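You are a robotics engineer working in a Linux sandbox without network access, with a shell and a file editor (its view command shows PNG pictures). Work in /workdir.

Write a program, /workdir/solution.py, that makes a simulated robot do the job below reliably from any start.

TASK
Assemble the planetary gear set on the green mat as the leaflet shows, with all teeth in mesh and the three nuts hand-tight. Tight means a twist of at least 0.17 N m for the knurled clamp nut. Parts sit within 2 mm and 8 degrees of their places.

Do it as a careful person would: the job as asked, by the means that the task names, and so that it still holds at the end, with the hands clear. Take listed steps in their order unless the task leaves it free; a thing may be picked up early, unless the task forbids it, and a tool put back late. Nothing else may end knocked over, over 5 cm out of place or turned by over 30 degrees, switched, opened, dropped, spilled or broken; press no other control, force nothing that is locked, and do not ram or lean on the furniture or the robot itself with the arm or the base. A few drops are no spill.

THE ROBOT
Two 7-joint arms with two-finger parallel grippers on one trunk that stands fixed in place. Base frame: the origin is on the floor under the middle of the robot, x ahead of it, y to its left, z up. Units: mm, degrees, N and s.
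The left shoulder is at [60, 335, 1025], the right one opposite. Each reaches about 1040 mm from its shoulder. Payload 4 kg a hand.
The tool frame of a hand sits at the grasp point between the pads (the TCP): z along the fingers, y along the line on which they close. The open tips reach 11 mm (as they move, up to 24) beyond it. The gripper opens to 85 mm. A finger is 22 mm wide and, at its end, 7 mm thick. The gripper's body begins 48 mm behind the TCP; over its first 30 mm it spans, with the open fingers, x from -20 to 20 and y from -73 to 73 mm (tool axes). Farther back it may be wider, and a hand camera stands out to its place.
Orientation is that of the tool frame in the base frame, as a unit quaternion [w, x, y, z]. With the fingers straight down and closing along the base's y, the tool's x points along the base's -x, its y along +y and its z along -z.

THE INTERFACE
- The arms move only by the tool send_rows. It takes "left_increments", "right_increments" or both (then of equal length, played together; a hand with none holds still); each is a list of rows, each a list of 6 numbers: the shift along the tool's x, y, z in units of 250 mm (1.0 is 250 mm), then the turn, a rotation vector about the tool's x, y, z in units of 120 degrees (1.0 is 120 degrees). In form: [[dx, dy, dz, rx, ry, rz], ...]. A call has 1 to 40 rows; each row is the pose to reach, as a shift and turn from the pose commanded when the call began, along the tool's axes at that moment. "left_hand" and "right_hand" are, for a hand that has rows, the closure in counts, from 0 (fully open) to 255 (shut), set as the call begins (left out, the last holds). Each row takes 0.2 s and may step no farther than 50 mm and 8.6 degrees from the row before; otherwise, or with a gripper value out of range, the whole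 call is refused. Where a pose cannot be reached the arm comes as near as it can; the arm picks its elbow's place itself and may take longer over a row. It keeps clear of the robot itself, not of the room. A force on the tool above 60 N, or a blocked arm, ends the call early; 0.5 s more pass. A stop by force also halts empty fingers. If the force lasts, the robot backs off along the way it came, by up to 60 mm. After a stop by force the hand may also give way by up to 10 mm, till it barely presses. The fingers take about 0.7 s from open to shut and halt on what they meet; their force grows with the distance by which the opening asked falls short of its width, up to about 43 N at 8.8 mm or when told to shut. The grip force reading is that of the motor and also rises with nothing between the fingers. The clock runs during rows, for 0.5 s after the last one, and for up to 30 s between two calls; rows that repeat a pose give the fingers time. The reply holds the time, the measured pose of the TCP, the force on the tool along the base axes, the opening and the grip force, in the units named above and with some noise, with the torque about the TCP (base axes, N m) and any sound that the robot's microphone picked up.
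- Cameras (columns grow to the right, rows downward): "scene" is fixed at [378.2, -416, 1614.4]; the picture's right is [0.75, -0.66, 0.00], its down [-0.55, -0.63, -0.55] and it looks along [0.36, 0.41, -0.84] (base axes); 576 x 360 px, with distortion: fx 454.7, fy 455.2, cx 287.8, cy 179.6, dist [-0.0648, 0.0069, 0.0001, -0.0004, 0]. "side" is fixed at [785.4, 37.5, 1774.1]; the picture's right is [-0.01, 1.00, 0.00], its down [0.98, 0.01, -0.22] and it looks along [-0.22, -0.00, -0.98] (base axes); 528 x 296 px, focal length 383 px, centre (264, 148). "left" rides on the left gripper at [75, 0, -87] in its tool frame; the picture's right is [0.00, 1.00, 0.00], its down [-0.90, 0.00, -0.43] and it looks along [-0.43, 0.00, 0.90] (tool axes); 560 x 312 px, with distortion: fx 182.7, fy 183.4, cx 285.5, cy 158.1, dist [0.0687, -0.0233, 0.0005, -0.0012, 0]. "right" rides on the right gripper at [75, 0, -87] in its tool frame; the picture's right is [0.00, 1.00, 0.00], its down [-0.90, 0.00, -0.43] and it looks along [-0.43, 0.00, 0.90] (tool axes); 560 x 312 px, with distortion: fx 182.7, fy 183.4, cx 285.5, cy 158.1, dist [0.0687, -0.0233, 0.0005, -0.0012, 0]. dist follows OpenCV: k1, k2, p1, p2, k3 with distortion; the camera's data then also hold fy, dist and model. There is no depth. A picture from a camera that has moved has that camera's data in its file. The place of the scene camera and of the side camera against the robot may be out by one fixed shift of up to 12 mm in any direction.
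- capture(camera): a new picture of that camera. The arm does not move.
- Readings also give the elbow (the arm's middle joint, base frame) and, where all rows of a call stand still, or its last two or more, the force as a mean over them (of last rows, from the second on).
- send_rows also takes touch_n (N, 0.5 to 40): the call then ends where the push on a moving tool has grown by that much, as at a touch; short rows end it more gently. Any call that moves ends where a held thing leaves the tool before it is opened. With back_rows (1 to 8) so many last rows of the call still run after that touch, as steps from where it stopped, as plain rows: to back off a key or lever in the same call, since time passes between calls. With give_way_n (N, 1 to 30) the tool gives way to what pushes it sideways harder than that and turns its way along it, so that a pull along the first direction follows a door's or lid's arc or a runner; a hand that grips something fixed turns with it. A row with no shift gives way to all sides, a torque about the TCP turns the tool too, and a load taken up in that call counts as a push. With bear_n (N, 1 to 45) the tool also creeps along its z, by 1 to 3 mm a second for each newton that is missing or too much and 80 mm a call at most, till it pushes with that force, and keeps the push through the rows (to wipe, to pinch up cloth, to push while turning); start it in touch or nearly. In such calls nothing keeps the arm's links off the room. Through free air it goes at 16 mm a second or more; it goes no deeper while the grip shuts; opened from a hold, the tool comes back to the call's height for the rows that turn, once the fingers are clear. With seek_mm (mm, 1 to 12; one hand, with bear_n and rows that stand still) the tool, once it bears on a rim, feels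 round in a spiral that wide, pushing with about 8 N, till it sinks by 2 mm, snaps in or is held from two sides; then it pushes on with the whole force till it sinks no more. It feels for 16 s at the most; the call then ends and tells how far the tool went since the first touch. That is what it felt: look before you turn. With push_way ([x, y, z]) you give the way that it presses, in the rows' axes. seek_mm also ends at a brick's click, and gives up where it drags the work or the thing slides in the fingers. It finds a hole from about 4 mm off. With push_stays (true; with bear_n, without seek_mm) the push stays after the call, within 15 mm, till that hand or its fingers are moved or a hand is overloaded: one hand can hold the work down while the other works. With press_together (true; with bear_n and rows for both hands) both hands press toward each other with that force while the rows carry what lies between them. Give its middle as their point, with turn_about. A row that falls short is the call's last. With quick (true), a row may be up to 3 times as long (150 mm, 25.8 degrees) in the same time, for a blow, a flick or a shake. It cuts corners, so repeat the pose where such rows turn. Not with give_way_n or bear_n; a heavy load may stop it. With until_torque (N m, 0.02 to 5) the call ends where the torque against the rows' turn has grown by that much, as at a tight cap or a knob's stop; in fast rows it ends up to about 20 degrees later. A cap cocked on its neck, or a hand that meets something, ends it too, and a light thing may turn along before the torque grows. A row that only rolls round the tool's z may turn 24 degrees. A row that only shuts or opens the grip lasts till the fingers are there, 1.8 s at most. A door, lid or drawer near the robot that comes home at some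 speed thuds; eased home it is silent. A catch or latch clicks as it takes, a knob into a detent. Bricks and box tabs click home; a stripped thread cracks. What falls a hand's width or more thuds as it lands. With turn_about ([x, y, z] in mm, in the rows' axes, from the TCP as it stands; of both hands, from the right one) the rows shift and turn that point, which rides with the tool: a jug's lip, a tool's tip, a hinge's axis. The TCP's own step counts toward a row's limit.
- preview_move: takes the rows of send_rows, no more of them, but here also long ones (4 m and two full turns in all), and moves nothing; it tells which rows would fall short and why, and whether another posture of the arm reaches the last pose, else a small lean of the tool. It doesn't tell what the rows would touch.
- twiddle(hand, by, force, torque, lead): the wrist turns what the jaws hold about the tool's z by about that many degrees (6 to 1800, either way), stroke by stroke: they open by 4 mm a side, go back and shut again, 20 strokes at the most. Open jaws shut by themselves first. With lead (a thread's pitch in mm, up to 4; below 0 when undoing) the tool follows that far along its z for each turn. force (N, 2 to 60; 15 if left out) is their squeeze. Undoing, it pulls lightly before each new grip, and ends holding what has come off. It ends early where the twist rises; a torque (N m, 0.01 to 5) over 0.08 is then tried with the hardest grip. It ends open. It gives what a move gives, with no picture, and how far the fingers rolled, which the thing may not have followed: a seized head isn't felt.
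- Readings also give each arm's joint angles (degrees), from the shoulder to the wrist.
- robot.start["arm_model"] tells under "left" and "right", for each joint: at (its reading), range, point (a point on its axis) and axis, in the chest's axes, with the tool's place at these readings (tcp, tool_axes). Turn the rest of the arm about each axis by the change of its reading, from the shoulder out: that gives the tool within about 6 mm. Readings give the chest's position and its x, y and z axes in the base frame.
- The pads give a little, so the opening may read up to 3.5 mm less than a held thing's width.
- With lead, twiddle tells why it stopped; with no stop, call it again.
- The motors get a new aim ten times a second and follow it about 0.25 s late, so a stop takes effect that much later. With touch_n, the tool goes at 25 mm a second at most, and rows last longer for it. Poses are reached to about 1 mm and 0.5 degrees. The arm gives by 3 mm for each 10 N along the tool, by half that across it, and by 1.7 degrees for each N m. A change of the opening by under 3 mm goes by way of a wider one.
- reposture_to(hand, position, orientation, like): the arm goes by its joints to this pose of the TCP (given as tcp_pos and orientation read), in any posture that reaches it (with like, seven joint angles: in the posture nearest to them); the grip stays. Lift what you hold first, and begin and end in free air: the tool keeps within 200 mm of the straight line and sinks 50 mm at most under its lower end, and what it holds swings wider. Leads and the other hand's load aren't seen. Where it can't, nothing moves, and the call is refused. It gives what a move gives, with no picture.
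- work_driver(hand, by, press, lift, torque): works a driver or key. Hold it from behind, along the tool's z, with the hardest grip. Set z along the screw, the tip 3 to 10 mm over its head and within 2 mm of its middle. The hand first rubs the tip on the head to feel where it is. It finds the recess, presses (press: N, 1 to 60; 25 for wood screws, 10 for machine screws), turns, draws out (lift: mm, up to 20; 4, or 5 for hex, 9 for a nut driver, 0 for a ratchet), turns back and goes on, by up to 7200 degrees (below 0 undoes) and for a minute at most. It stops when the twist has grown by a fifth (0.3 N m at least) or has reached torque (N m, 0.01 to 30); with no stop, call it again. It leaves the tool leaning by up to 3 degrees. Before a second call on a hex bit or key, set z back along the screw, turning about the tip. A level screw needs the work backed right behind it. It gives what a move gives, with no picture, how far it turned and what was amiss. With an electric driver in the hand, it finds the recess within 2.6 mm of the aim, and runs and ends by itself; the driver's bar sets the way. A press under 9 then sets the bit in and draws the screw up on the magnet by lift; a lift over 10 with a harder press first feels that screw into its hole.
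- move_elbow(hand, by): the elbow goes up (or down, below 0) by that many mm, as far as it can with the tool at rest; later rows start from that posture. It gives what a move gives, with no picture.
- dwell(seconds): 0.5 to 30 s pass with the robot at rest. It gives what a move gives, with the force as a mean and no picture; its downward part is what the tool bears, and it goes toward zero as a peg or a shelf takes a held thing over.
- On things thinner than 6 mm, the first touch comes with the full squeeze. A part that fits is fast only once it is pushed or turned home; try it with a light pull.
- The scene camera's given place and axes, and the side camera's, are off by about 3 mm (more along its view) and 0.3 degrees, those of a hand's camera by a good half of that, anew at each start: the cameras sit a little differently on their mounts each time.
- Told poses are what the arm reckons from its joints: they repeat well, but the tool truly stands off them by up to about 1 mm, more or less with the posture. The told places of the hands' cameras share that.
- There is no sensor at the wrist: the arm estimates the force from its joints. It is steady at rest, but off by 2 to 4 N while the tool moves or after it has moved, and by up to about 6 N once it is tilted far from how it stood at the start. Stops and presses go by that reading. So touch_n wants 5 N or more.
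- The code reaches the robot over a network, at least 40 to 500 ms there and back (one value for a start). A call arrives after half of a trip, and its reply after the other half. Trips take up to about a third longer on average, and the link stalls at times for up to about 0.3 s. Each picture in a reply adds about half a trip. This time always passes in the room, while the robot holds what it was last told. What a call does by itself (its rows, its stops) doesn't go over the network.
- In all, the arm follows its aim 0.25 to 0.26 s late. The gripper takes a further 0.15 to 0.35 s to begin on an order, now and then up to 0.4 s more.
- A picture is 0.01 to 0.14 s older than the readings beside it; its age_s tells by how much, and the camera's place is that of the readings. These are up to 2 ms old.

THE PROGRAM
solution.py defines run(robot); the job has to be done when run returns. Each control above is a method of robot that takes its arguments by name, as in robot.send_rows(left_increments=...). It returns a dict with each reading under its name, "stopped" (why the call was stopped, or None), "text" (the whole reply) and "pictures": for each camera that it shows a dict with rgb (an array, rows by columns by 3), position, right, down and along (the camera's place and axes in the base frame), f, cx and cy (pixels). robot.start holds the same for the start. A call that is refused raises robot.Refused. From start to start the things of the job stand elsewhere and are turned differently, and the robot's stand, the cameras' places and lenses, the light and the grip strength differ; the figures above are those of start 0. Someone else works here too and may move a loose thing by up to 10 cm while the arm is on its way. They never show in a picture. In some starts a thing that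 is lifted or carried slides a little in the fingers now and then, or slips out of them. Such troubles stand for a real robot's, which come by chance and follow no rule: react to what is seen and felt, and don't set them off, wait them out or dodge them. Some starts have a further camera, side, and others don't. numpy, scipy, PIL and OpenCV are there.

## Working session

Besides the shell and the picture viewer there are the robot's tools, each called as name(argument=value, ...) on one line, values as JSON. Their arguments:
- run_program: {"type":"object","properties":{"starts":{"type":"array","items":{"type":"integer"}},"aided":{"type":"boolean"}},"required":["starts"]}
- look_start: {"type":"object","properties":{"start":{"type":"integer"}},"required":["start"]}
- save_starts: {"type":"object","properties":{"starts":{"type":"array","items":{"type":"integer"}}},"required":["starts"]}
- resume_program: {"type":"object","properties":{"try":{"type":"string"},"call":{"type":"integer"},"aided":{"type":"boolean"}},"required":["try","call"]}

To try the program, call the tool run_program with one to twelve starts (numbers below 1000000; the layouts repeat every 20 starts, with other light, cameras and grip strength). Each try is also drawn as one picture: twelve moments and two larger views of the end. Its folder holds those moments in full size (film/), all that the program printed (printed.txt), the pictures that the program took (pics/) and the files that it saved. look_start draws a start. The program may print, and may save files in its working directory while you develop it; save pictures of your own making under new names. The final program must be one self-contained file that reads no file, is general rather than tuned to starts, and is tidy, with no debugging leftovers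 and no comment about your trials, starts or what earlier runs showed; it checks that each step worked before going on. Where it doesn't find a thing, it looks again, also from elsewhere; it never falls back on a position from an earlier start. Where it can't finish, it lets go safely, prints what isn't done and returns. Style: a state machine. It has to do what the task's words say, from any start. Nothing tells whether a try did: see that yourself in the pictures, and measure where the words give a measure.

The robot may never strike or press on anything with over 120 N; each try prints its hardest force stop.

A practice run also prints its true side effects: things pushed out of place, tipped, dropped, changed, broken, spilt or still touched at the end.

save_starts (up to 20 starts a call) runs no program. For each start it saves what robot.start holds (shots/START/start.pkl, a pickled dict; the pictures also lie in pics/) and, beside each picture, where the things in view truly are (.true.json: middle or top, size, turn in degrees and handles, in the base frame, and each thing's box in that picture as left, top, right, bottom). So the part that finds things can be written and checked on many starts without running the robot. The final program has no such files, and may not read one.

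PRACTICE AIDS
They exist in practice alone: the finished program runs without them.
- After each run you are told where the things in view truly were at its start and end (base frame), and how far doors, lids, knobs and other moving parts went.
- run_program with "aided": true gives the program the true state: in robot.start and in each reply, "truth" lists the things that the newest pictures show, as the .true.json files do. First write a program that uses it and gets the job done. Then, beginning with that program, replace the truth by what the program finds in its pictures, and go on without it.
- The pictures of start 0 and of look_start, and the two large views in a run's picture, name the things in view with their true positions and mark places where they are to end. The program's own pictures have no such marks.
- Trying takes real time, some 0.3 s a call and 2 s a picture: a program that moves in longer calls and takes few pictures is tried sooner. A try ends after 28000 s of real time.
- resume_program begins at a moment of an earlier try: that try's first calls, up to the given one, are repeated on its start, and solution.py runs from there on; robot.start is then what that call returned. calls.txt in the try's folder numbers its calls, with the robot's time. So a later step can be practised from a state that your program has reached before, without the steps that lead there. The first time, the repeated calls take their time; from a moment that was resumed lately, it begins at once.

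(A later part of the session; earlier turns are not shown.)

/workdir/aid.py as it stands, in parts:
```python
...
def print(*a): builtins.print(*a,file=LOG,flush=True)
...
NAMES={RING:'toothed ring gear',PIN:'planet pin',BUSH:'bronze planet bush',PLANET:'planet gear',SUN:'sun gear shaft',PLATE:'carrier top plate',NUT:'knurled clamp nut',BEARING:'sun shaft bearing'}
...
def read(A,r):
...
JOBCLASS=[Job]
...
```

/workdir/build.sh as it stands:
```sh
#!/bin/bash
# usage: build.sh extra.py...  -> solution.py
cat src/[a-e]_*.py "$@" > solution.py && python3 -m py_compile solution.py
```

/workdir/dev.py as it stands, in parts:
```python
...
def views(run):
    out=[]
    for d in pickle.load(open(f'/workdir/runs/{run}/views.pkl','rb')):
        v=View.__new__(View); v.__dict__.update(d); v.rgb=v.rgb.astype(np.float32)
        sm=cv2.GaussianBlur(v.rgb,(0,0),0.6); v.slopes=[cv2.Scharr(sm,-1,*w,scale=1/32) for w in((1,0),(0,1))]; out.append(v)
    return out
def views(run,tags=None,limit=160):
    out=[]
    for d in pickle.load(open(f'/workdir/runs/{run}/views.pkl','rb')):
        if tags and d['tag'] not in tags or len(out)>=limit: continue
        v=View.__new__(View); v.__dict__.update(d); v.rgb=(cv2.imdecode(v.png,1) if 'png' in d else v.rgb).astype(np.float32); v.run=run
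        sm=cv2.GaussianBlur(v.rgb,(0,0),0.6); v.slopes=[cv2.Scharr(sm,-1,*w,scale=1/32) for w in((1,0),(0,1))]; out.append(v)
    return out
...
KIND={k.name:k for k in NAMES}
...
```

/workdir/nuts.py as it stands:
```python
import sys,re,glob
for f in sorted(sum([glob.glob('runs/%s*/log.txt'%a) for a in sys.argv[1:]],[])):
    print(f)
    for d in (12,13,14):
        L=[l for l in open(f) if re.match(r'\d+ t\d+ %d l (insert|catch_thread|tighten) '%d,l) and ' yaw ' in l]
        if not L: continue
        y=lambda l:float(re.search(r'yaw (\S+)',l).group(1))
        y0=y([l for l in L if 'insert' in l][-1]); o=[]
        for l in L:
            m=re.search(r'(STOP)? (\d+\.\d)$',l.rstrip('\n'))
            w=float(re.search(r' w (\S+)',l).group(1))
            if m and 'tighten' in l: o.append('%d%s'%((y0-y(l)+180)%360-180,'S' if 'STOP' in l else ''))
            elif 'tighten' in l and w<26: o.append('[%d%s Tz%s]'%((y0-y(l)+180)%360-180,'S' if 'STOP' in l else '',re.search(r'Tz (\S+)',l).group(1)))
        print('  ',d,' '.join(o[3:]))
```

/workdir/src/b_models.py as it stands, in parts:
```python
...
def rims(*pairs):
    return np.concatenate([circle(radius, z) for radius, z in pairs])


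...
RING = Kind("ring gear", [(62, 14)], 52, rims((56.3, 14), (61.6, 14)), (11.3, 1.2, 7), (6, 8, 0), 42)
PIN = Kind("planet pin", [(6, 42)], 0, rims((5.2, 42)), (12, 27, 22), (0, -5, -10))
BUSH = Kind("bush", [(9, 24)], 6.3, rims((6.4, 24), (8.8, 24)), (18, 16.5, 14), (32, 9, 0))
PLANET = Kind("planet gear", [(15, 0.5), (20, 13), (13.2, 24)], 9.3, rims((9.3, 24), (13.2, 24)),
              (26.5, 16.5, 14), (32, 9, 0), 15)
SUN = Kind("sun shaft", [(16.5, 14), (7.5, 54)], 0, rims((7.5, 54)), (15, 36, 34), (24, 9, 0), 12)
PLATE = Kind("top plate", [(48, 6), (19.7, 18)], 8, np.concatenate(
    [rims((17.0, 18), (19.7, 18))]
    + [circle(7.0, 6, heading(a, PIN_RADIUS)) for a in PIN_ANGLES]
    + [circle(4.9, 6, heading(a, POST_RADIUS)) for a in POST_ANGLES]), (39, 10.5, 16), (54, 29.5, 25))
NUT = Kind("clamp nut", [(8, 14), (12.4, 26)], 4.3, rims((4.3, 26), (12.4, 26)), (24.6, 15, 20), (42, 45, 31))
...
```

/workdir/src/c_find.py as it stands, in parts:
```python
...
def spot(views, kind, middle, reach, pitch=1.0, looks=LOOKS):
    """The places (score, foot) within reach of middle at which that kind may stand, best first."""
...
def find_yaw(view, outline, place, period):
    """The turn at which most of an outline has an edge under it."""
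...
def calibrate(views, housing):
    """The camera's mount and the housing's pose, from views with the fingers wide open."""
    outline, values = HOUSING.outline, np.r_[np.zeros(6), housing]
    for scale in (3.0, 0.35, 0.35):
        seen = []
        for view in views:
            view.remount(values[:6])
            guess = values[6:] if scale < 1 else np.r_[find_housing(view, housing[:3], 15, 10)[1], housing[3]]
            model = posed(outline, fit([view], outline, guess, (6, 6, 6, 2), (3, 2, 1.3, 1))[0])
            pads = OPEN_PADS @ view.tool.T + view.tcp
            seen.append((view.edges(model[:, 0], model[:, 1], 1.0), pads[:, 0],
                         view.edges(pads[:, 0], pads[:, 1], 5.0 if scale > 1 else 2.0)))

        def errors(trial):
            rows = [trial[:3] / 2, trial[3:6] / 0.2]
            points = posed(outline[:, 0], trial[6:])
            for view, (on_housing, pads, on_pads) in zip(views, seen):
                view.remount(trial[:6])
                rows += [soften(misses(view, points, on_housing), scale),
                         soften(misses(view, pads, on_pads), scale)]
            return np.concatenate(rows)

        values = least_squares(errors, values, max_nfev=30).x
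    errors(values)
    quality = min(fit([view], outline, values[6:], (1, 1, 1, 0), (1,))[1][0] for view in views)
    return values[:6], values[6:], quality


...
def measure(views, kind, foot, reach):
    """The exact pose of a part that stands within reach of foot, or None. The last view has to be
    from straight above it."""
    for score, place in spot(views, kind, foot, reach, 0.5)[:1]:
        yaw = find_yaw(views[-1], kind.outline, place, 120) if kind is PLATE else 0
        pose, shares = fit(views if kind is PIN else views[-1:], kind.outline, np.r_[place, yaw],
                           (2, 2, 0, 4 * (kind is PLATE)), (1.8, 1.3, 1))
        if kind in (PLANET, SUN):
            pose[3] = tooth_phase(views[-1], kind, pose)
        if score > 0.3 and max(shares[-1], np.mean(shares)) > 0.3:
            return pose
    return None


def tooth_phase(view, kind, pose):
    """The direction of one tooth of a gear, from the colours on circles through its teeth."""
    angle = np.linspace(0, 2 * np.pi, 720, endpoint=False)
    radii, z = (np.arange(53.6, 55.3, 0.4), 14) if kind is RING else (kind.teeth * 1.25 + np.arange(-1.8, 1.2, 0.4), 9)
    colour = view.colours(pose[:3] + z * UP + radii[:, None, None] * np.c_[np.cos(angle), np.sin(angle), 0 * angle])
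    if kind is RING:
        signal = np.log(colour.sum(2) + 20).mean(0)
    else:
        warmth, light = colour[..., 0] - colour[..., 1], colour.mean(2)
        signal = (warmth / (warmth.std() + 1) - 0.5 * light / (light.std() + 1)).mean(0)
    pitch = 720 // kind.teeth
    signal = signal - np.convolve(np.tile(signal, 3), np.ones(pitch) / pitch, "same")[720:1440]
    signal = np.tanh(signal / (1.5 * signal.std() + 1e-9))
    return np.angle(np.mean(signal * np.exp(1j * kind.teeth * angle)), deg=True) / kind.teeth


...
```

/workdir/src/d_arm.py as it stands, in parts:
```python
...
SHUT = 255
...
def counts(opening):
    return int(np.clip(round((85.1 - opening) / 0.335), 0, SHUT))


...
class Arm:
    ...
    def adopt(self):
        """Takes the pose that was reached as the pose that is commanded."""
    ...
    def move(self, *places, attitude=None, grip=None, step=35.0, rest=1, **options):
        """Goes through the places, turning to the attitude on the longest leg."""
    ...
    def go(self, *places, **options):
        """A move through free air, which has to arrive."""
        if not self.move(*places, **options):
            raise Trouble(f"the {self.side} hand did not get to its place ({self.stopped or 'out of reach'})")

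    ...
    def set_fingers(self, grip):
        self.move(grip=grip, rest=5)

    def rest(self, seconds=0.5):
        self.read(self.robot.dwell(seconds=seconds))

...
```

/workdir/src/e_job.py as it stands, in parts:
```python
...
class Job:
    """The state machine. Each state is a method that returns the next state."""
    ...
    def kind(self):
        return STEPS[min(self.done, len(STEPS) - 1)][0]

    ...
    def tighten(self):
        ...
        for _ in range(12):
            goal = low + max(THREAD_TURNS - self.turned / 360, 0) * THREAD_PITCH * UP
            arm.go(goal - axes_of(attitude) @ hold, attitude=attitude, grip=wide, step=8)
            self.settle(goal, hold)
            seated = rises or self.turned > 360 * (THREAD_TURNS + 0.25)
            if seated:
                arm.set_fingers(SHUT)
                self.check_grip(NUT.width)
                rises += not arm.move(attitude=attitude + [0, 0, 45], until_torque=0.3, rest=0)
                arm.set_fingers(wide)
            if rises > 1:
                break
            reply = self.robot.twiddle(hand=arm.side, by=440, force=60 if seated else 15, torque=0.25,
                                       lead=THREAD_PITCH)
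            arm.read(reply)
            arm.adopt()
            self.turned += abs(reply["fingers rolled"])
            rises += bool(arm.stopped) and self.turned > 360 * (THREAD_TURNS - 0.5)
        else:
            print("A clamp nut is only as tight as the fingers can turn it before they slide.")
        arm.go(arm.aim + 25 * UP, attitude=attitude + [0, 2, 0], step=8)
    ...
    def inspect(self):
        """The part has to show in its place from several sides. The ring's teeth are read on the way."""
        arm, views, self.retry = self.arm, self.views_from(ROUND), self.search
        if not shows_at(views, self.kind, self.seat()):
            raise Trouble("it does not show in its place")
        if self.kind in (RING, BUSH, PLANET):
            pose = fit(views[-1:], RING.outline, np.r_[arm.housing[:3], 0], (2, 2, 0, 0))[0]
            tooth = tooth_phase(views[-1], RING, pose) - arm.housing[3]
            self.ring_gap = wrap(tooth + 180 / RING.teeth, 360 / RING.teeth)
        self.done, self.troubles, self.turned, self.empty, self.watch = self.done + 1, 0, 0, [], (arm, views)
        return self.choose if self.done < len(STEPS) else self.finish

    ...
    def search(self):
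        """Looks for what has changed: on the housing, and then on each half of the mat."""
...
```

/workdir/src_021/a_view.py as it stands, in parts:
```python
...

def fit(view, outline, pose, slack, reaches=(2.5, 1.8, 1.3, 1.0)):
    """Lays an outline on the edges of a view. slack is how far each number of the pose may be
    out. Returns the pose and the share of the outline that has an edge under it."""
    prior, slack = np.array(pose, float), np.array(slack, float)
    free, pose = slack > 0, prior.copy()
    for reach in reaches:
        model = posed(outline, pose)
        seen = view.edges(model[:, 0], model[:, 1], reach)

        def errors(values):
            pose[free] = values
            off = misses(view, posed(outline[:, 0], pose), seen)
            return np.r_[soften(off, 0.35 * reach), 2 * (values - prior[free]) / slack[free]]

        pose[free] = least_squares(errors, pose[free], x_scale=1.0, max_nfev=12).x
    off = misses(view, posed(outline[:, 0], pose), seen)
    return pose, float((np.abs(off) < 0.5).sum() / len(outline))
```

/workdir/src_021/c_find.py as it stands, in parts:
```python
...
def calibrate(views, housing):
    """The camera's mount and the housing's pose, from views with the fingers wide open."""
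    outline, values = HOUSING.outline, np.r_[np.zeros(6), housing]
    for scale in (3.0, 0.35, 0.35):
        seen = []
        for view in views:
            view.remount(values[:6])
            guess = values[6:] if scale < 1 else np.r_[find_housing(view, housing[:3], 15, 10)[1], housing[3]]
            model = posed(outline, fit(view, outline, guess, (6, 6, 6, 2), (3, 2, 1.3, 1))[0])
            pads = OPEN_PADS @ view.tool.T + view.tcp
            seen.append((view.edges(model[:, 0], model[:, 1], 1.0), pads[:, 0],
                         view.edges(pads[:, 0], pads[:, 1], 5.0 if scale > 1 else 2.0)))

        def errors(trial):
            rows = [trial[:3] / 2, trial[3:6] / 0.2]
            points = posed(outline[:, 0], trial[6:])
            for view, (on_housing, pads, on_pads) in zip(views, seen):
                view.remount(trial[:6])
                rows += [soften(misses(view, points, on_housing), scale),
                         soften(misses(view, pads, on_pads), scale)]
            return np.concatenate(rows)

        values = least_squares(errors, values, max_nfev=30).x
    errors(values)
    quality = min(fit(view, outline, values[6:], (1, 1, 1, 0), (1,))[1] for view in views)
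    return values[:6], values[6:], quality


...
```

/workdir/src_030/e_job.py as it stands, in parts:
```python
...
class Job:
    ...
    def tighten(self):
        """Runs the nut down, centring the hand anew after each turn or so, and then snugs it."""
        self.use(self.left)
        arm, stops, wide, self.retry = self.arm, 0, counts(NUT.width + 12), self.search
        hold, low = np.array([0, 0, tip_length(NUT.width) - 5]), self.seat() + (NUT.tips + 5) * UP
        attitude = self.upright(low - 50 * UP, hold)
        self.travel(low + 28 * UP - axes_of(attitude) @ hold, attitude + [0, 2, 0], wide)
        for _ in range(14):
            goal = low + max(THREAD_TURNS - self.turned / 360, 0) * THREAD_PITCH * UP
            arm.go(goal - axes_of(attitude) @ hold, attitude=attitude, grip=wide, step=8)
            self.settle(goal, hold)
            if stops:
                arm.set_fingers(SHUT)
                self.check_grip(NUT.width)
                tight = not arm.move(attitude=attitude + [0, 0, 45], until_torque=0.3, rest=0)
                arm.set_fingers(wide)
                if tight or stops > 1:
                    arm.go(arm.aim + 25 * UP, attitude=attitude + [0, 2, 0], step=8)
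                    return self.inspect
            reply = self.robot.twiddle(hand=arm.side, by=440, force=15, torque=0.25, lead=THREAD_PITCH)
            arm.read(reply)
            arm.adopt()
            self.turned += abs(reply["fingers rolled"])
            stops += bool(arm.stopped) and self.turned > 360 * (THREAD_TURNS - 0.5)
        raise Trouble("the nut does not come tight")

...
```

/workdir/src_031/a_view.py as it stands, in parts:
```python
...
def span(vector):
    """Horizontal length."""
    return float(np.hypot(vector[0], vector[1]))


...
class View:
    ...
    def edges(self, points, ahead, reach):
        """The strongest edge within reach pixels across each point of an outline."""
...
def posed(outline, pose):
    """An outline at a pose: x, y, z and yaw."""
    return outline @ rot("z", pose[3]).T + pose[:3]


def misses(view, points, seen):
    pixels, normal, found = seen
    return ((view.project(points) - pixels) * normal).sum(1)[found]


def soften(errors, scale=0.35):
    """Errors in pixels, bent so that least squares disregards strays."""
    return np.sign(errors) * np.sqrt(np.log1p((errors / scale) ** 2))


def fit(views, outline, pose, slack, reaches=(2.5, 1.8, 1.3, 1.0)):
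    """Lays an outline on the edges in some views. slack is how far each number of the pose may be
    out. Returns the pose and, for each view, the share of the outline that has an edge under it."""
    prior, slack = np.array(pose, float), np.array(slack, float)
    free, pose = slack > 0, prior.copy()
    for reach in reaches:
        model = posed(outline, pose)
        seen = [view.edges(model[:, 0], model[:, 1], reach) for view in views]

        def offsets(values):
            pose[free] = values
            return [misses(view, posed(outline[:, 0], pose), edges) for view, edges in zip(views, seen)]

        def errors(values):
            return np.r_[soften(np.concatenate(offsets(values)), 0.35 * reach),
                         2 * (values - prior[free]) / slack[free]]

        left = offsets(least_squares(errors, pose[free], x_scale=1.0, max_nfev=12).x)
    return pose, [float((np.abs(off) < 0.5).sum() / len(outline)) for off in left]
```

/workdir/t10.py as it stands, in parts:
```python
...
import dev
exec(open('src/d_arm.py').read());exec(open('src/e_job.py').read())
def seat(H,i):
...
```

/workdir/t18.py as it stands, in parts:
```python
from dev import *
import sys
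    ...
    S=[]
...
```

```bash
cd /workdir && sed 's/Tz [-0-9.]* //; s/q \[[^]]*\]//' runs/033_start117/log.txt | cut -c1-180
```

```text
1 t757 9 r press/use/park/travel tcp [-207.9 -410.7  195. ] F [-0.1  0.8  1.4] w 85.2 att [-0. 24. -0.]  true [-0.1  0.2  9. ] tilt 5 yaw -17.0  
2 t760 9 l press/push/travel tcp [-0.1 -0.6 70.8] F [ 0.3  2.6 -1.5] w 21.1 att [ 0. -0.  0.]  true [-0.1  0.2  9. ] tilt 5 yaw -17.0  
3 t761 9 l press/push/settle tcp [-0.3  0.1 64.8] F [-1.1 -0.3 -1.8] w 21.1 att [-27.   0.   0.]  true [-0.1  0.2  9. ] tilt 5 yaw -17.0  
4 t764 9 l press/push tcp [ 0.1 -0.3 57.4] F [-0.8  2.2  0.5] w 21.1 att [-27.   0.   0.]  true [-0.1  0.2  9. ] tilt 6 yaw -17.0 STOP 
5 t768 9 l press/push tcp [ 0.4 -0.5 57.1] F [-0.5 -0.2  4.5] w 22.0 att [-27.   0.  -0.]  true [-0.1  0.2  9. ] tilt 6 yaw -17.0  
6 t770 9 l press/push tcp [-0.3  0.2 82.9] F [ 1.2  2.  -1.1] w 21.1 att [-27.   0.   0.]  true [-1.1  0.2  0. ] tilt 0 yaw -18.0  
7 t771 9 l press/push/travel tcp [-0.2 -0.1 71.1] F [ 0.4  0.7 -2.3] w 21.1 att [-27.   0.  -0.]  true [-1.1  0.2  0. ] tilt 0 yaw -18.0  
8 t772 9 l press/push/settle tcp [ 0.9  0.6 64.4] F [ 1.8  0.2 -0.5] w 21.1 att [-27.   0.   0.]  true [-1.1  0.2  0. ] tilt 0 yaw -18.0  
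9 t773 9 l press/push/settle tcp [-0.   0.  64.6] F [ 0.7  0.1 -0.8] w 21.1 att [-27.   0.   0.]  true [-1.1  0.2  0. ] tilt 0 yaw -18.0  
10 t777 9 l press/push tcp [ 0.7 -0.6 47.7] F [-2.5  2.5  6.1] w 21.1 att [-27.   0.   0.]  true [-1.1  0.2  0. ] tilt 0 yaw -18.0  
11 t778 9 l press/push tcp [-0.2 -0.8 72.2] F [ 0.2  2.7 -1.5] w 21.1 att [-27.   0.   0.]  true [-1.1  0.2  0. ] tilt 0 yaw -18.0  
inspect
END 9
```

```bash
cd /workdir && cat > force.py <<'E'

class J2(Job):
    def release(s):
        Job.release(s)
        return s.follow_up
JOBCLASS.append(J2)
E
./build.sh aid.py force.py
```

```text
(no output)
```

run_program(starts=[16,206,209,213], aided=true)

```text
start 16: the program ran to its end; ended at 3424 s after 933 calls; force stops 0; side effects: none; picture: runs/034_start16/film.png
truly, at the start (base frame, mm): toothed ring gear middle [620.0, 225.0, 737.0], turned -128.0 degrees; planet pin middle [645.0, -95.0, 755.0], turned 137.0 degrees; bronze planet bush middle [577.0, -186.0, 742.0], turned -143.0 degrees; planet gear middle [650.0, -160.0, 742.0], turned 59.0 degrees; planet pin middle [695.0, -95.0, 755.0], turned -13.0 degrees; bronze planet bush middle [684.0, -311.0, 742.0], turned 95.0 degrees; planet gear middle [626.0, -268.0, 742.0], turned 1.0 degrees; planet pin middle [745.0, -95.0, 755.0], turned 85.0 degrees; bronze planet bush middle [563.0, -144.0, 742.0], turned -139.0 degrees; planet gear middle [787.0, -178.0, 742.0], turned 119.0 degrees; sun gear shaft middle [587.0, 370.0, 757.0], turned 54.0 degrees; carrier top plate middle [765.0, 214.0, 739.0], turned -170.0 degrees; sun shaft bearing middle [745.0, -250.0, 736.0], turned -166.0 degrees; knurled clamp nut middle [646.0, 360.0, 743.0], turned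 -8.0 degrees; knurled clamp nut middle [740.0, 308.0, 743.0], turned 0.0 degrees; knurled clamp nut middle [780.0, 389.0, 743.0], turned -20.0 degrees
truly, at the end (base frame, mm): toothed ring gear middle [705.0, 40.0, 771.0], turned -128.0 degrees; planet pin middle [688.0, 11.0, 775.0], turned 168.0 degrees; bronze planet bush middle [689.0, 69.0, 776.0], turned -172.0 degrees; planet gear middle [739.0, 40.0, 776.0], turned 85.0 degrees; planet pin middle [739.0, 40.0, 775.0], turned -12.0 degrees; bronze planet bush middle [688.0, 11.0, 776.0], turned 142.0 degrees; planet gear middle [688.0, 12.0, 776.0], turned 60.0 degrees; planet pin middle [688.0, 69.0, 775.0], turned 55.0 degrees; bronze planet bush middle [739.0, 40.0, 776.0], turned -109.0 degrees; planet gear middle [688.0, 69.0, 776.0], turned 131.0 degrees; sun gear shaft middle [705.0, 40.0, 791.0], turned 45.0 degrees; carrier top plate middle [707.0, 43.0, 798.0], turned 150.0 degrees; sun shaft bearing middle [705.0, 40.0, 808.0], turned -138.0 degrees; knurled clamp nut middle [665.0, 40.0, 808.0], turned -11.0 degrees; knurled clamp nut middle [725.0, 75.0, 808.0], turned 5.0 degrees; knurled clamp nut middle [725.0, 5.0, 808.0], turned -19.0 degrees
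END 16 of 16

start 206: the program ran to its end; ended at 2019 s after 819 calls; force stops 0; side effects: none; picture: runs/034_start206/film.png
truly, at the start (base frame, mm): toothed ring gear middle [620.0, 225.0, 737.0], turned -128.0 degrees; planet pin middle [645.0, -95.0, 755.0], turned 137.0 degrees; bronze planet bush middle [560.0, -152.0, 742.0], turned -118.0 degrees; planet gear middle [683.0, -187.0, 742.0], turned 44.0 degrees; planet pin middle [695.0, -95.0, 755.0], turned -13.0 degrees; bronze planet bush middle [617.0, -172.0, 742.0], turned 136.0 degrees; planet gear middle [722.0, -283.0, 742.0], turned 5.0 degrees; planet pin middle [745.0, -95.0, 755.0], turned 85.0 degrees; bronze planet bush middle [541.0, -103.0, 742.0], turned -158.0 degrees; planet gear middle [774.0, -189.0, 742.0], turned 127.0 degrees; sun gear shaft middle [554.0, 343.0, 757.0], turned 53.0 degrees; carrier top plate middle [766.0, 218.0, 739.0], turned -166.0 degrees; sun shaft bearing middle [831.0, -274.0, 736.0], turned 165.0 degrees; knurled clamp nut middle [668.0, 367.0, 743.0], turned 13.0 degrees; knurled clamp nut middle [724.0, 342.0, 743.0], turned -13.0 degrees; knurled clamp nut middle [756.0, 390.0, 743.0], turned -23.0 degrees
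truly, at the end (base frame, mm): toothed ring gear middle [705.0, 40.0, 771.0], turned -128.0 degrees; planet pin middle [688.0, 10.0, 775.0], turned 168.0 degrees; planet gear middle [739.0, 40.0, 776.0], turned 85.0 degrees; planet pin middle [739.0, 40.0, 775.0], turned -13.0 degrees; bronze planet bush middle [688.0, 69.0, 776.0], turned 106.0 degrees; planet gear middle [688.0, 11.0, 776.0], turned 61.0 degrees; planet pin middle [688.0, 69.0, 775.0], turned 55.0 degrees; bronze planet bush middle [739.0, 40.0, 776.0], turned -127.0 degrees; planet gear middle [688.0, 69.0, 776.0], turned 132.0 degrees; sun gear shaft middle [705.0, 40.0, 791.0], turned 44.0 degrees; carrier top plate middle [707.0, 42.0, 798.0], turned 150.0 degrees; sun shaft bearing middle [705.0, 40.0, 808.0], turned -166.0 degrees; knurled clamp nut middle [665.0, 40.0, 808.0], turned 17.0 degrees; knurled clamp nut middle [725.0, 75.0, 808.0], turned -3.0 degrees; knurled clamp nut middle [725.0, 5.0, 808.0], turned -18.0 degrees; yellow port plug middle [585.0, -410.0, 738.0], turned -90.0 degrees
END 16 of 16

start 209: the program ran to its end; ended at 1799 s after 773 calls; force stops 0; side effects: none; picture: runs/034_start209/film.png
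truly, at the start (base frame, mm): toothed ring gear middle [620.0, 225.0, 737.0], turned -128.0 degrees; planet pin middle [645.0, -95.0, 755.0], turned 137.0 degrees; bronze planet bush middle [579.0, -206.0, 742.0], turned -97.0 degrees; planet gear middle [683.0, -182.0, 742.0], turned 27.0 degrees; planet pin middle [695.0, -95.0, 755.0], turned -13.0 degrees; bronze planet bush middle [531.0, -221.0, 742.0], turned 127.0 degrees; planet gear middle [689.0, -305.0, 742.0], turned -25.0 degrees; planet pin middle [745.0, -95.0, 755.0], turned 85.0 degrees; bronze planet bush middle [596.0, -70.0, 742.0], turned -165.0 degrees; planet gear middle [768.0, -188.0, 742.0], turned 162.0 degrees; sun gear shaft middle [650.0, 409.0, 757.0], turned 57.0 degrees; carrier top plate middle [766.0, 208.0, 739.0], turned -164.0 degrees; sun shaft bearing middle [776.0, -302.0, 736.0], turned 151.0 degrees; knurled clamp nut middle [653.0, 347.0, 743.0], turned -13.0 degrees; knurled clamp nut middle [714.0, 357.0, 743.0], turned -8.0 degrees; knurled clamp nut middle [830.0, 362.0, 743.0], turned 1.0 degrees
truly, at the end (base frame, mm): toothed ring gear middle [704.0, 40.0, 771.0], turned -127.0 degrees; planet pin middle [688.0, 11.0, 775.0], turned 168.0 degrees; bronze planet bush middle [688.0, 69.0, 776.0], turned -122.0 degrees; planet gear middle [739.0, 40.0, 776.0], turned 66.0 degrees; planet pin middle [739.0, 40.0, 775.0], turned -12.0 degrees; planet gear middle [688.0, 11.0, 776.0], turned 41.0 degrees; planet pin middle [688.0, 69.0, 775.0], turned 57.0 degrees; planet gear middle [687.0, 70.0, 776.0], turned -173.0 degrees; sun gear shaft middle [705.0, 40.0, 791.0], turned 68.0 degrees; carrier top plate middle [707.0, 42.0, 798.0], turned 150.0 degrees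; sun shaft bearing middle [705.0, 40.0, 808.0], turned 180.0 degrees; knurled clamp nut middle [725.0, 75.0, 808.0], turned -9.0 degrees; knurled clamp nut middle [665.0, 40.0, 808.0], turned -5.0 degrees; knurled clamp nut middle [725.0, 5.0, 808.0], turned 0.0 degrees; yellow port plug middle [585.0, -410.0, 738.0], turned -90.0 degrees; bronze thrust ring middle [579.0, 479.0, 734.0], turned -36.0 degrees
END 16 of 16

start 213: the program ran to its end; ended at 1943 s after 815 calls; force stops 0; side effects: none; picture: runs/034_start213/film.png
truly, at the start (base frame, mm): toothed ring gear middle [611.0, 225.0, 737.0], turned -126.0 degrees; planet pin middle [645.0, -95.0, 755.0], turned 137.0 degrees; bronze planet bush middle [548.0, -193.0, 742.0], turned -142.0 degrees; planet gear middle [631.0, -172.0, 742.0], turned 82.0 degrees; planet pin middle [695.0, -95.0, 755.0], turned -13.0 degrees; bronze planet bush middle [626.0, -308.0, 742.0], turned 146.0 degrees; planet gear middle [712.0, -297.0, 742.0], turned -3.0 degrees; planet pin middle [745.0, -95.0, 755.0], turned 85.0 degrees; bronze planet bush middle [537.0, 21.0, 742.0], turned -134.0 degrees; planet gear middle [698.0, -185.0, 742.0], turned 149.0 degrees; sun gear shaft middle [596.0, 352.0, 757.0], turned 80.0 degrees; carrier top plate middle [766.0, 208.0, 739.0], turned -164.0 degrees; sun shaft bearing middle [921.0, -231.0, 736.0], turned -134.0 degrees; knurled clamp nut middle [543.0, 354.0, 743.0], turned 28.0 degrees; knurled clamp nut middle [715.0, 360.0, 743.0], turned -22.0 degrees; knurled clamp nut middle [662.0, 362.0, 743.0], turned 2.0 degrees
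truly, at the end (base frame, mm): toothed ring gear middle [705.0, 40.0, 771.0], turned -129.0 degrees; planet pin middle [688.0, 11.0, 775.0], turned 167.0 degrees; planet gear middle [689.0, 70.0, 776.0], turned 83.0 degrees; planet pin middle [739.0, 40.0, 775.0], turned -12.0 degrees; planet gear middle [689.0, 11.0, 776.0], turned 59.0 degrees; planet pin middle [689.0, 69.0, 775.0], turned 54.0 degrees; planet gear middle [739.0, 40.0, 776.0], turned 178.0 degrees; sun gear shaft middle [706.0, 40.0, 791.0], turned 76.0 degrees; carrier top plate middle [707.0, 42.0, 798.0], turned 150.0 degrees; sun shaft bearing middle [706.0, 40.0, 808.0], turned -106.0 degrees; knurled clamp nut middle [725.0, 5.0, 808.0], turned 30.0 degrees; knurled clamp nut middle [725.0, 75.0, 808.0], turned -15.0 degrees; knurled clamp nut middle [665.0, 40.0, 808.0], turned 4.0 degrees; yellow port plug middle [585.0, -410.0, 738.0], turned -90.0 degrees; bronze thrust ring middle [579.0, 479.0, 734.0], turned -36.0 degrees; yellow port plug middle [595.0, -500.0, 738.0], turned -90.0 degrees
END 16 of 16
```

```bash
cd /workdir; python3 nuts.py 034; for s in 16 206 209 213; do echo == $s; grep -v "^[0-9]* t[0-9]\|spot\|STOCK\|CAL\|torque" runs/034_start$s/log.txt | cut -c1-200; done; python3 - <<'E'
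import re,glob,collections
for f in sorted(glob.glob('/workdir/runs/034*/log.txt')):
    ins=collections.Counter(); pu=collections.Counter(); last={}
    for l in open(f):
        m=re.match(r'\d+ t\d+ (\d+) [lr] (\S+) ',l)
        if not m: continue
        if m.group(2)=='press/push/travel': pu[int(m.group(1))]+=1
        if m.group(2)=='insert': ins[int(m.group(1))]+=1
        if m.group(1)=='11' and m.group(2) in('grasp/set_fingers',): print('  plate',re.search(r' w .*?\]',l).group(0),l.split('yaw')[1].strip())
        if m.group(2).startswith('inspect') or m.group(2)=='press/push':
            t=re.search(r'true \[(.*?)\]',l)
            if t: last[int(m.group(1))]=t.group(1).split()[2]
    print(f[14:26],'tries',[(ins[i]+2)//3 for i in range(16)],'pushes',[pu[i] for i in range(16)],'z',list(last.values()))
E
```

```text
runs/034_start16/log.txt
   12 55 17 [17 Tz0.07] 19 [19 Tz-0.01] 20 [20 Tz-0.12] 21 [21 Tz-0.14] 22 [22 Tz-0.24] 23 [23 Tz-0.19] 23 [23 Tz-0.05] 24
   13 60 13S [13 Tz-0.14] 15 [15 Tz0.15] 17 [17 Tz-0.14] 18 [18 Tz0.09] 19 [19 Tz0.04] 20 [20 Tz-0.05] 20 [20 Tz0.00] 21
   14 99 18 [19 Tz-0.13] 20 [20 Tz0.02] 22 [22 Tz0.07] 23 [23 Tz0.01] 24 [24 Tz0.16] 25 [25 Tz0.03] 25 [25 Tz0.18] 26
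runs/034_start206/log.txt
   12 60 17S [17 Tz0.21] 18S [19 Tz0.28]
   13 59 19 [19S Tz0.16] 21S [21 Tz0.34]
   14 94 19 [19S Tz0.17] 20S [20S Tz0.24]
runs/034_start209/log.txt
   12 62 19S [24S Tz-0.25]
   13 60 19S [20S Tz-0.21]
   14 87 22S [25 Tz0.07] 25S [25S Tz-0.09]
runs/034_start213/log.txt
   12 55 20S [22S Tz-0.24]
   13 57 20S [22S Tz0.11]
   14 84 21S [22S Tz0.07]
== 16
planet pin: it is no longer where it was seen
STRAY planet pin None None TRUE [([645, -95, 755], 0), ([695, -95, 755], 0), ([745, -95, 755], 0)]
STRAY planet pin None None TRUE [([645, -95, 755], 0), ([695, -95, 755], 0), ([745, -95, 755], 0)]
STRAY planet pin None None TRUE [([645, -95, 755], 0), ([695, -95, 755], 0), ([745, -95, 755], 0)]
A clamp nut is only as tight as the fingers can turn it before they slide.
A clamp nut is only as tight as the fingers can turn it before they slide.
A clamp nut is only as tight as the fingers can turn it before they slide.
The gear set is assembled.
END 16
== 206
planet gear: it is no longer where it was seen
STRAY planet gear None None TRUE [([598, -156, 742], 0), ([722, -283, 742], 0), ([774, -189, 742], 0)]
STRAY planet gear [ 597.7 -157.2  743.8] (1, -24) TRUE [([598, -156, 742], 0), ([722, -283, 742], 0), ([774, -189, 742], 0)]
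The gear set is assembled.
END 16
== 209
The gear set is assembled.
END 16
== 213
planet gear: it is no longer where it was seen
STRAY planet gear None None TRUE [([615, -220, 742], 0), ([712, -297, 742], 0), ([698, -185, 742], 0)]
STRAY planet gear [ 612.9 -220.   743.1] (6, -84) TRUE [([615, -220, 742], 0), ([712, -297, 742], 0), ([698, -185, 742], 0)]
The gear set is assembled.
END 16
  plate  w 38.8 att [25. 22.  0.] -170.0
034_start16/ tries [1, 1, 1, 1, 1, 1, 1, 1, 1, 1, 1, 1, 1, 1, 1, 1] pushes [3, 1, 1, 1, 1, 1, 1, 1, 1, 1, 1, 1, 0, 0, 0, 1] z ['1.3', '1.3', '1.3', '1.3', '1.3', '1.3', '1.3', '1.3', '1.3', '1.3', '1.3', '1.3', '0.8']
  plate  w 38.5 att [29. 22.  0.] -166.0
034_start206 tries [1, 1, 1, 1, 1, 1, 1, 1, 1, 1, 1, 1, 1, 1, 1, 1] pushes [3, 1, 1, 1, 1, 1, 1, 1, 1, 1, 1, 1, 0, 0, 0, 1] z ['-0.', '-0.', '-0.', '-0.', '-0.', '-0.', '-0.', '-0.', '-0.', '-0.', '-0.', '-0.', '-0.5']
  plate  w 38.3 att [31. 22.  0.] -164.0
034_start209 tries [1, 1, 1, 1, 1, 1, 1, 1, 2, 1, 1, 1, 1, 1, 1, 1] pushes [3, 1, 1, 1, 1, 1, 1, 1, 1, 1, 1, 1, 0, 0, 0, 1] z ['0.2', '0.2', '0.2', '0.2', '0.2', '0.2', '0.2', '0.2', '0.2', '0.2', '0.2', '0.2', '-0.3']
  plate  w 38.2 att [31. 22.  0.] -164.0
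034_start213 tries [1, 1, 1, 1, 1, 1, 1, 1, 1, 1, 1, 1, 1, 1, 1, 1] pushes [3, 1, 1, 1, 1, 1, 1, 1, 1, 1, 1, 1, 0, 0, 0, 1] z ['1.1', '1.1', '1.1', '1.1', '1.1', '1.1', '1.1', '1.1', '1.1', '1.1', '1.1', '1.1', '0.6']
```

```bash
cd /workdir && sed -i "s/for run in \[.*\]:/for run in sys.argv[1:]:/" t18.py && python3 t18.py 034_start16 034_start206 034_start209 034_start213 | grep "pin\|\[0.[012]"; grep -n twiddle runs/034_start213/calls.txt | head -6;  grep " 12 l tighten" runs/034_start213/log.txt | sed 's/q \[[^]]*\]//' | cut -c1-190 | tail -14; grep -n twiddle runs/034_start16/calls.txt | head -13
```

```text
034_start16 ring gear 0.72 [0.43] fit-spot [ 0.2 -0.9] true-fit [0.1 0.9]
034_start16 planet pin 0.62 [0.11 0.48 0.3 ] fit-spot [ 0.1 -1.3] true-fit [0.5 1.7]
034_start16 planet pin 0.63 [0.07 1.   0.26] fit-spot [ 0.6 -1.4] true-fit [-0.   2.3]
034_start16 planet pin 0.75 [0.11 0.26 0.81] fit-spot [-0.2 -0.1] true-fit [0.8 1. ]
034_start16 planet pin 0.7 [0.11 0.15 0.59] fit-spot [-0.6 -0.1] true-fit [1.2 1.1]
034_start16 planet gear 0.77 [0.44] fit-spot [-0.2 -0.2] true-fit [0.2 0.1]
034_start206 planet pin 0.57 [0.26 0.19 0.56] fit-spot [-0.1 -0.2] true-fit [1.1 1. ]
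034_start206 planet pin 0.65 [0.3  0.3  0.81] fit-spot [-0.2 -0.2] true-fit [1.1 1. ]
034_start206 planet pin 0.62 [0.15 1.   0.41] fit-spot [ 0.  -0.8] true-fit [0.9 2.2]
034_start206 planet gear 0.32 [0.08] fit-spot [ 0.7 -0.6] true-fit [-81.2  31.5]
034_start209 planet pin 0.6 [0.26 1.   0.56] fit-spot [-0.1 -1. ] true-fit [1.4 0.6]
034_start209 planet pin 0.71 [0.3 0.3 0.7] fit-spot [-0.5 -0.1] true-fit [ 1.3 -0.3]
034_start209 planet pin 0.63 [0.22 1.   0.52] fit-spot [ 0.1 -1.1] true-fit [1.2 0.7]
034_start213 ring gear 0.79 [0.45] fit-spot [ 0.3 -1.2] true-fit [0.2 0.7]
034_start213 planet pin 0.55 [0.19 1.   0.11] fit-spot [ 0.2 -1. ] true-fit [1.6 1.8]
034_start213 planet pin 0.64 [1.   0.11 0.44] fit-spot [0.5 0.5] true-fit [ 1.8 -0.8]
034_start213 planet pin 0.65 [0.11 0.7  0.7 ] fit-spot [-0.1 -0.5] true-fit [2.  1.3]
034_start213 planet gear 0.31 [0.07] fit-spot [-0.7  0.4] true-fit [-14.  -48.1]
614:614 1163.3 s twiddle
616:616 1201.0 s twiddle
621:621 1241.9 s twiddle
626:626 1282.9 s twiddle
628:628 1316.5 s twiddle
680:680 1428.8 s twiddle
623 t1246 12 l tighten/settle tcp [-0.5 -0.3 41.8] F [-0.4  1.6 -0.1] Tz -0.07 w 37.4 att [-21.   0.   0.]  true [ 1.1 -0.1  4.1] tilt 0 yaw 32.0  
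624 t1247 12 l tighten/settle tcp [ 0.6  0.9 41.9] F [-1.   2.  -0.4] Tz -0.14 w 37.4 att [-21.   0.   0.]  true [ 1.1 -0.1  4.1] tilt 0 yaw 32.0  
625 t1248 12 l tighten/settle tcp [ 0.4 -0.3 41.9] F [-0.6  2.5 -0.2] Tz -0.16 w 37.4 att [-21.   0.   0.]  true [ 1.1 -0.1  4.1] tilt 0 yaw 32.0  
626 t1283 12 l tighten tcp [ 0.4 -0.2 39.8] F [-0.5  2.  -0.7] Tz 0.17 w 37.4 att [-21.   0.   0.]  true [ 1.1 -0.1  2.1] tilt 0 yaw -48.0  440.0
627 t1286 12 l tighten tcp [ 0.1  0.2 40.8] F [-0.6  1.6 -1.2] Tz 0.07 w 36.7 att [-21.   0.  80.]  true [ 1.1 -0.1  2.1] tilt 0 yaw -48.0  
628 t1316 12 l tighten tcp [ 0.4 -0.4 40. ] F [ 1.2  1.  -0.6] Tz 0.03 w 37.4 att [-21.   0.   0.]  true [ 1.1 -0.1  1.1] tilt 0 yaw -13.0 STOP 302.0
629 t1320 12 l tighten tcp [ 0.4  0.1 39.2] F [ 1.1  1.1 -0.3] Tz 0.15 w 37.4 att [-21.   0.  96.]  true [ 1.1 -0.1  1.1] tilt 0 yaw -13.0  
630 t1321 12 l tighten/settle tcp [ 0.4  0.1 39.3] F [1. 1. 0.] Tz 0.10 w 37.4 att [-21.   0.   0.]  true [ 1.1 -0.1  1.1] tilt 0 yaw -13.0  
631 t1322 12 l tighten/settle tcp [-0.7  0.3 39.5] F [ 1.2  0.8 -0.4] Tz 0.08 w 37.4 att [-21.   0.   0.]  true [ 1.1 -0.1  1.1] tilt 0 yaw -13.0  
632 t1323 12 l tighten/settle tcp [ 0.6 -0.1 39.7] F [-0.2  1.3 -0.6] Tz 0.07 w 37.4 att [-21.   0.   0.]  true [ 1.1 -0.1  1.1] tilt 0 yaw -13.0  
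633 t1325 12 l tighten/set_fingers tcp [ 0.5 -0.1 39.5] F [-0.9  0.9 -0.2] Tz -0.01 w 25.0 att [-21.   0.   0.]  true [ 1.1 -0.1  1.1] tilt 0 yaw -13.0  
634 t1327 12 l tighten tcp [ 0.5 -0.1 39.5] F [-1.4  2.1 -0.3] Tz -0.24 w 24.2 att [-21.   0.   0.]  true [ 1.1 -0.1  1.1] tilt 0 yaw -15.0 STOP 
635 t1328 12 l tighten/set_fingers tcp [ 0.5 -0.1 39.5] F [-0.9  2.5 -0.6] Tz 0.00 w 37.4 att [-21.  -0.   8.]  true [ 1.1 -0.1  1.1] tilt 0 yaw -15.0  
636 t1330 12 l tighten tcp [ 0.7 -0.2 64.7] F [-1.3  0.4 -0.8] Tz 0.02 w 37.4 att [-21.  -0.   8.]  true [ 1.1 -0.1  1.1] tilt 0 yaw -15.0  
616:616 1217.0 s twiddle
618:618 1254.5 s twiddle
623:623 1295.2 s twiddle
625:625 1332.9 s twiddle
627:627 1371.4 s twiddle
633:633 1442.3 s twiddle
638:638 1515.1 s twiddle
644:644 1578.0 s twiddle
649:649 1650.1 s twiddle
658:658 1725.5 s twiddle
666:666 1788.9 s twiddle
674:674 1854.0 s twiddle
718:718 1957.8 s twiddle
```

```bash
cd /workdir && python3 - <<'E'
def sub(f,a,b):
    s=open(f).read(); assert s.count(a)==1,(f,a); open(f,'w').write(s.replace(a,b))
def between(f,a,b):
    s=open(f).read(); i=s.index(a); return s[i:s.index(b,i)]
J='src/e_job.py'; F='src/c_find.py'; M='src/b_models.py'
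sub(F,between(F,'    for score, place in spot(views, kind, foot, reach, 0.5)[:1]:','def tooth_phase'),'''    for score, place in spot(views, kind, foot, reach, 0.5)[:1]:
        if kind is PIN:
            return np.r_[place, 0] if score > 0.42 else None
        yaw = find_yaw(views[-1], kind.outline, place, 120) if kind is PLATE else 0
        pose, share = fit(views[-1], kind.outline, np.r_[place, yaw], (2, 2, 0, 4 * (kind is PLATE)), (1.8, 1.3, 1))
        if kind in (PLANET, SUN):
            pose[3] = tooth_phase(views[-1], kind, pose)
        if score > 0.3 and share > 0.25:
            return pose
    return None


''')
V='src/a_view.py'
s=open(V).read(); i=s.index('def fit(')
open(V,'w').write(s[:i]+'''def fit(view, outline, pose, slack, reaches=(2.5, 1.8, 1.3, 1.0)):
    """Lays an outline on the edges in a view. slack is how far each number of the pose may be out.
    Returns the pose and the share of the outline that has an edge under it."""
    prior, slack = np.array(pose, float), np.array(slack, float)
    free, pose = slack > 0, prior.copy()
    for reach in reaches:
        model = posed(outline, pose)
        seen = view.edges(model[:, 0], model[:, 1], reach)

        def offsets(values):
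            pose[free] = values
            return misses(view, posed(outline[:, 0], pose), seen)

        def errors(values):
            return np.r_[soften(offsets(values), 0.35 * reach), 2 * (values - prior[free]) / slack[free]]

        left = offsets(least_squares(errors, pose[free], x_scale=1.0, max_nfev=12).x)
    return pose, (np.abs(left) < 0.5).sum() / len(outline)
''')
sub(F,'fit([view], outline, guess,','fit(view, outline, guess,')
sub(F,'fit([view], outline, values[6:], (1, 1, 1, 0), (1,))[1][0]','fit(view, outline, values[6:], (1, 1, 1, 0), (1,))[1]')
sub(J,'fit(views[-1:], RING.outline','fit(views[-1], RING.outline')
sub(M,'rims((5.2, 42)), (12, 27, 22)','None, (12, 27, 22)')
sub(J,'''                rises += not arm.move(attitude=attitude + [0, 0, 45], until_torque=0.3, rest=0)
                arm.set_fingers(wide)
            if rises > 1:
                break
''','''                tight = not arm.move(attitude=attitude + [0, 0, 45], until_torque=0.3, rest=0)
                arm.set_fingers(wide)
                rises += tight
                if tight and rises > 1:
                    break
''')
E
grep -n "fit(" src/*.py; cat > t28.py <<'E'
from dev import *
for run in ['034_start16','034_start213']:
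    S=[];o=[]
    for v in views(run,['sight','approach'],200):
        if v.tag=='sight': S=(S+[v])[-2:]; continue
        k=KIND[v.kind]; p=measure(S+[v],k,v.pose[:3],4)
        o.append(k.name[-4:]+(' None' if p is None else ' %s'%min([np.array(t['centre'][:2])-p[:2] for t in v.truth if t['name']==NAMES[k]],key=span).round(1)))
    print(run,*o,sep='; ')
    W=views(run,['survey'],4); print(calibrate(W,np.array([705,40,764,0.])))
E
python3 t28.py
cat > torq.py <<'E'

class J2(Job):
    def run(s):
        a=s.arm=s.left; a.adopt(); R=s.robot; att=a.attitude.copy()
        def yaw():
            return min([t for t in R.truth if t['name']==NAMES[NUT]],key=lambda t:span(np.array(t['centre'])-a.tcp))['yaw']
        def meas(tag):
            T=[a.torque[2]]
            for _ in range(4): a.rest(0.5); T.append(a.torque[2])
            print(tag,'roll %.0f'%a.attitude[2],'j7',a.joints[6],'angle',(7-yaw()+180)%360-180,'Tz first %.2f mean %.2f'%(T[0],np.mean(T)),np.int32(np.array(T)*100),'w',a.opening,'grip',R.last['left_finger_force'])
        a.read(R.twiddle(hand='left',by=300,force=15,torque=0.25,lead=1.25)); a.adopt()
        print(R.last['text'])
        a.go(attitude=att,grip=counts(37)); meas('open')
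        a.set_fingers(SHUT); meas('shut')
        for r in (3,6,9,12,14,16,18,20,22,24,26,28,30,33,36,40,45):
            a.move(attitude=att+[0,0,r],rest=0); meas('do')
        a.set_fingers(counts(37)); meas('open'); a.set_fingers(SHUT); meas('shut')
        for r in (43,41,39,37,35,33,30,27,24,20,15,10):
            a.move(attitude=att+[0,0,r],rest=0); meas('undo')
JOBCLASS.append(J2)
E
./build.sh aid.py torq.py
```

```text
src/a_view.py:203:def fit(view, outline, pose, slack, reaches=(2.5, 1.8, 1.3, 1.0)):
src/c_find.py:105:            model = posed(outline, fit(view, outline, guess, (6, 6, 6, 2), (3, 2, 1.3, 1))[0])
src/c_find.py:121:    quality = min(fit(view, outline, values[6:], (1, 1, 1, 0), (1,))[1] for view in views)
src/c_find.py:147:        pose, share = fit(views[-1], kind.outline, np.r_[place, yaw], (2, 2, 0, 4 * (kind is PLATE)), (1.8, 1.3, 1))
src/e_job.py:493:            pose = fit(views[-1], RING.outline, np.r_[arm.housing[:3], 0], (2, 2, 0, 0))[0]
034_start16; gear [0.1 0.9];  pin [0.6 0.4];  pin [0.6 0.9];  pin [0.6 0.9];  pin [0.6 0.9]; bush [1.  0.2]; bush [1.  0.9]; bush [0.9 0.3]; gear [0.2 0.1]; gear [0.4 1.2]; gear [ 1. -0.]; haft [1.8 0.9]; late [0.4 3.3]; late [-0.1  3.8];  nut [1.  0.6];  nut [1.5 0. ];  nut [1.3 0.3]; ring [0.4 1. ]
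(array([ 0.55, -1.17,  0.48,  0.01,  0.12,  0.17]), array([704.95,  39.55, 764.59,  -0.02]), np.float64(0.6563981042654028))
034_start213; gear [0.2 0.7];  pin [1.8 0.8];  pin [ 2.3 -0.2];  pin [1.8 0.8]; bush [2.2 1.2]; bush [2.1 0.5]; bush [2.1 0.4]; gear None; gear [1.6 0.6]; gear [2.2 0.2]; gear [1.9 0.1]; haft [ 1.9 -0.2]; late [0.6 2.6]; late [0.3 2.9];  nut [1.4 0.1];  nut [1.8 0.2];  nut [ 1.4 -0.3]; ring [ 2.4 -0.7]
(array([ 1.63,  1.84, -3.7 ,  0.09, -0.07,  0.14]), array([703.15,  39.73, 762.87,  -0.03]), np.float64(0.7180094786729858))
```

resume_program(try="034_start213", call=627, aided=true)

```text
start 213: the program ran to its end; ended at 1498 s after 166 calls; force stops 0; side effects: pg nut is still touched; picture: runs/035_start213/film.png
truly, at the start (base frame, mm): toothed ring gear middle [611.0, 225.0, 737.0], turned -126.0 degrees; planet pin middle [645.0, -95.0, 755.0], turned 137.0 degrees; bronze planet bush middle [548.0, -193.0, 742.0], turned -142.0 degrees; planet gear middle [631.0, -172.0, 742.0], turned 82.0 degrees; planet pin middle [695.0, -95.0, 755.0], turned -13.0 degrees; bronze planet bush middle [626.0, -308.0, 742.0], turned 146.0 degrees; planet gear middle [712.0, -297.0, 742.0], turned -3.0 degrees; planet pin middle [745.0, -95.0, 755.0], turned 85.0 degrees; bronze planet bush middle [537.0, 21.0, 742.0], turned -134.0 degrees; planet gear middle [698.0, -185.0, 742.0], turned 149.0 degrees; sun gear shaft middle [596.0, 352.0, 757.0], turned 80.0 degrees; carrier top plate middle [766.0, 208.0, 739.0], turned -164.0 degrees; sun shaft bearing middle [921.0, -231.0, 736.0], turned -134.0 degrees; knurled clamp nut middle [543.0, 354.0, 743.0], turned 28.0 degrees; knurled clamp nut middle [715.0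, 360.0, 743.0], turned -22.0 degrees; knurled clamp nut middle [662.0, 362.0, 743.0], turned 2.0 degrees
truly, at the end (base frame, mm): toothed ring gear middle [705.0, 40.0, 771.0], turned -129.0 degrees; planet pin middle [688.0, 11.0, 775.0], turned 167.0 degrees; bronze planet bush middle [689.0, 69.0, 776.0], turned -171.0 degrees; planet gear middle [689.0, 70.0, 776.0], turned 83.0 degrees; planet pin middle [739.0, 40.0, 775.0], turned -12.0 degrees; bronze planet bush middle [689.0, 11.0, 776.0], turned -169.0 degrees; planet gear middle [689.0, 11.0, 776.0], turned 59.0 degrees; planet pin middle [689.0, 69.0, 775.0], turned 54.0 degrees; bronze planet bush middle [739.0, 40.0, 776.0], turned -104.0 degrees; planet gear middle [739.0, 40.0, 776.0], turned 178.0 degrees; sun gear shaft middle [706.0, 40.0, 791.0], turned 76.0 degrees; carrier top plate middle [707.0, 42.0, 798.0], turned 150.0 degrees; sun shaft bearing middle [921.0, -231.0, 736.0], turned -134.0 degrees; knurled clamp nut middle [543.0, 354.0, 743.0], turned 28.0 degrees; knurled clamp nut middle [725.0, 75.0, 808.0], turned 12.0 degrees; knurled clamp nut middle [662.0, 362.0, 743.0], turned 2.0 degrees
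END 0 of 16
```

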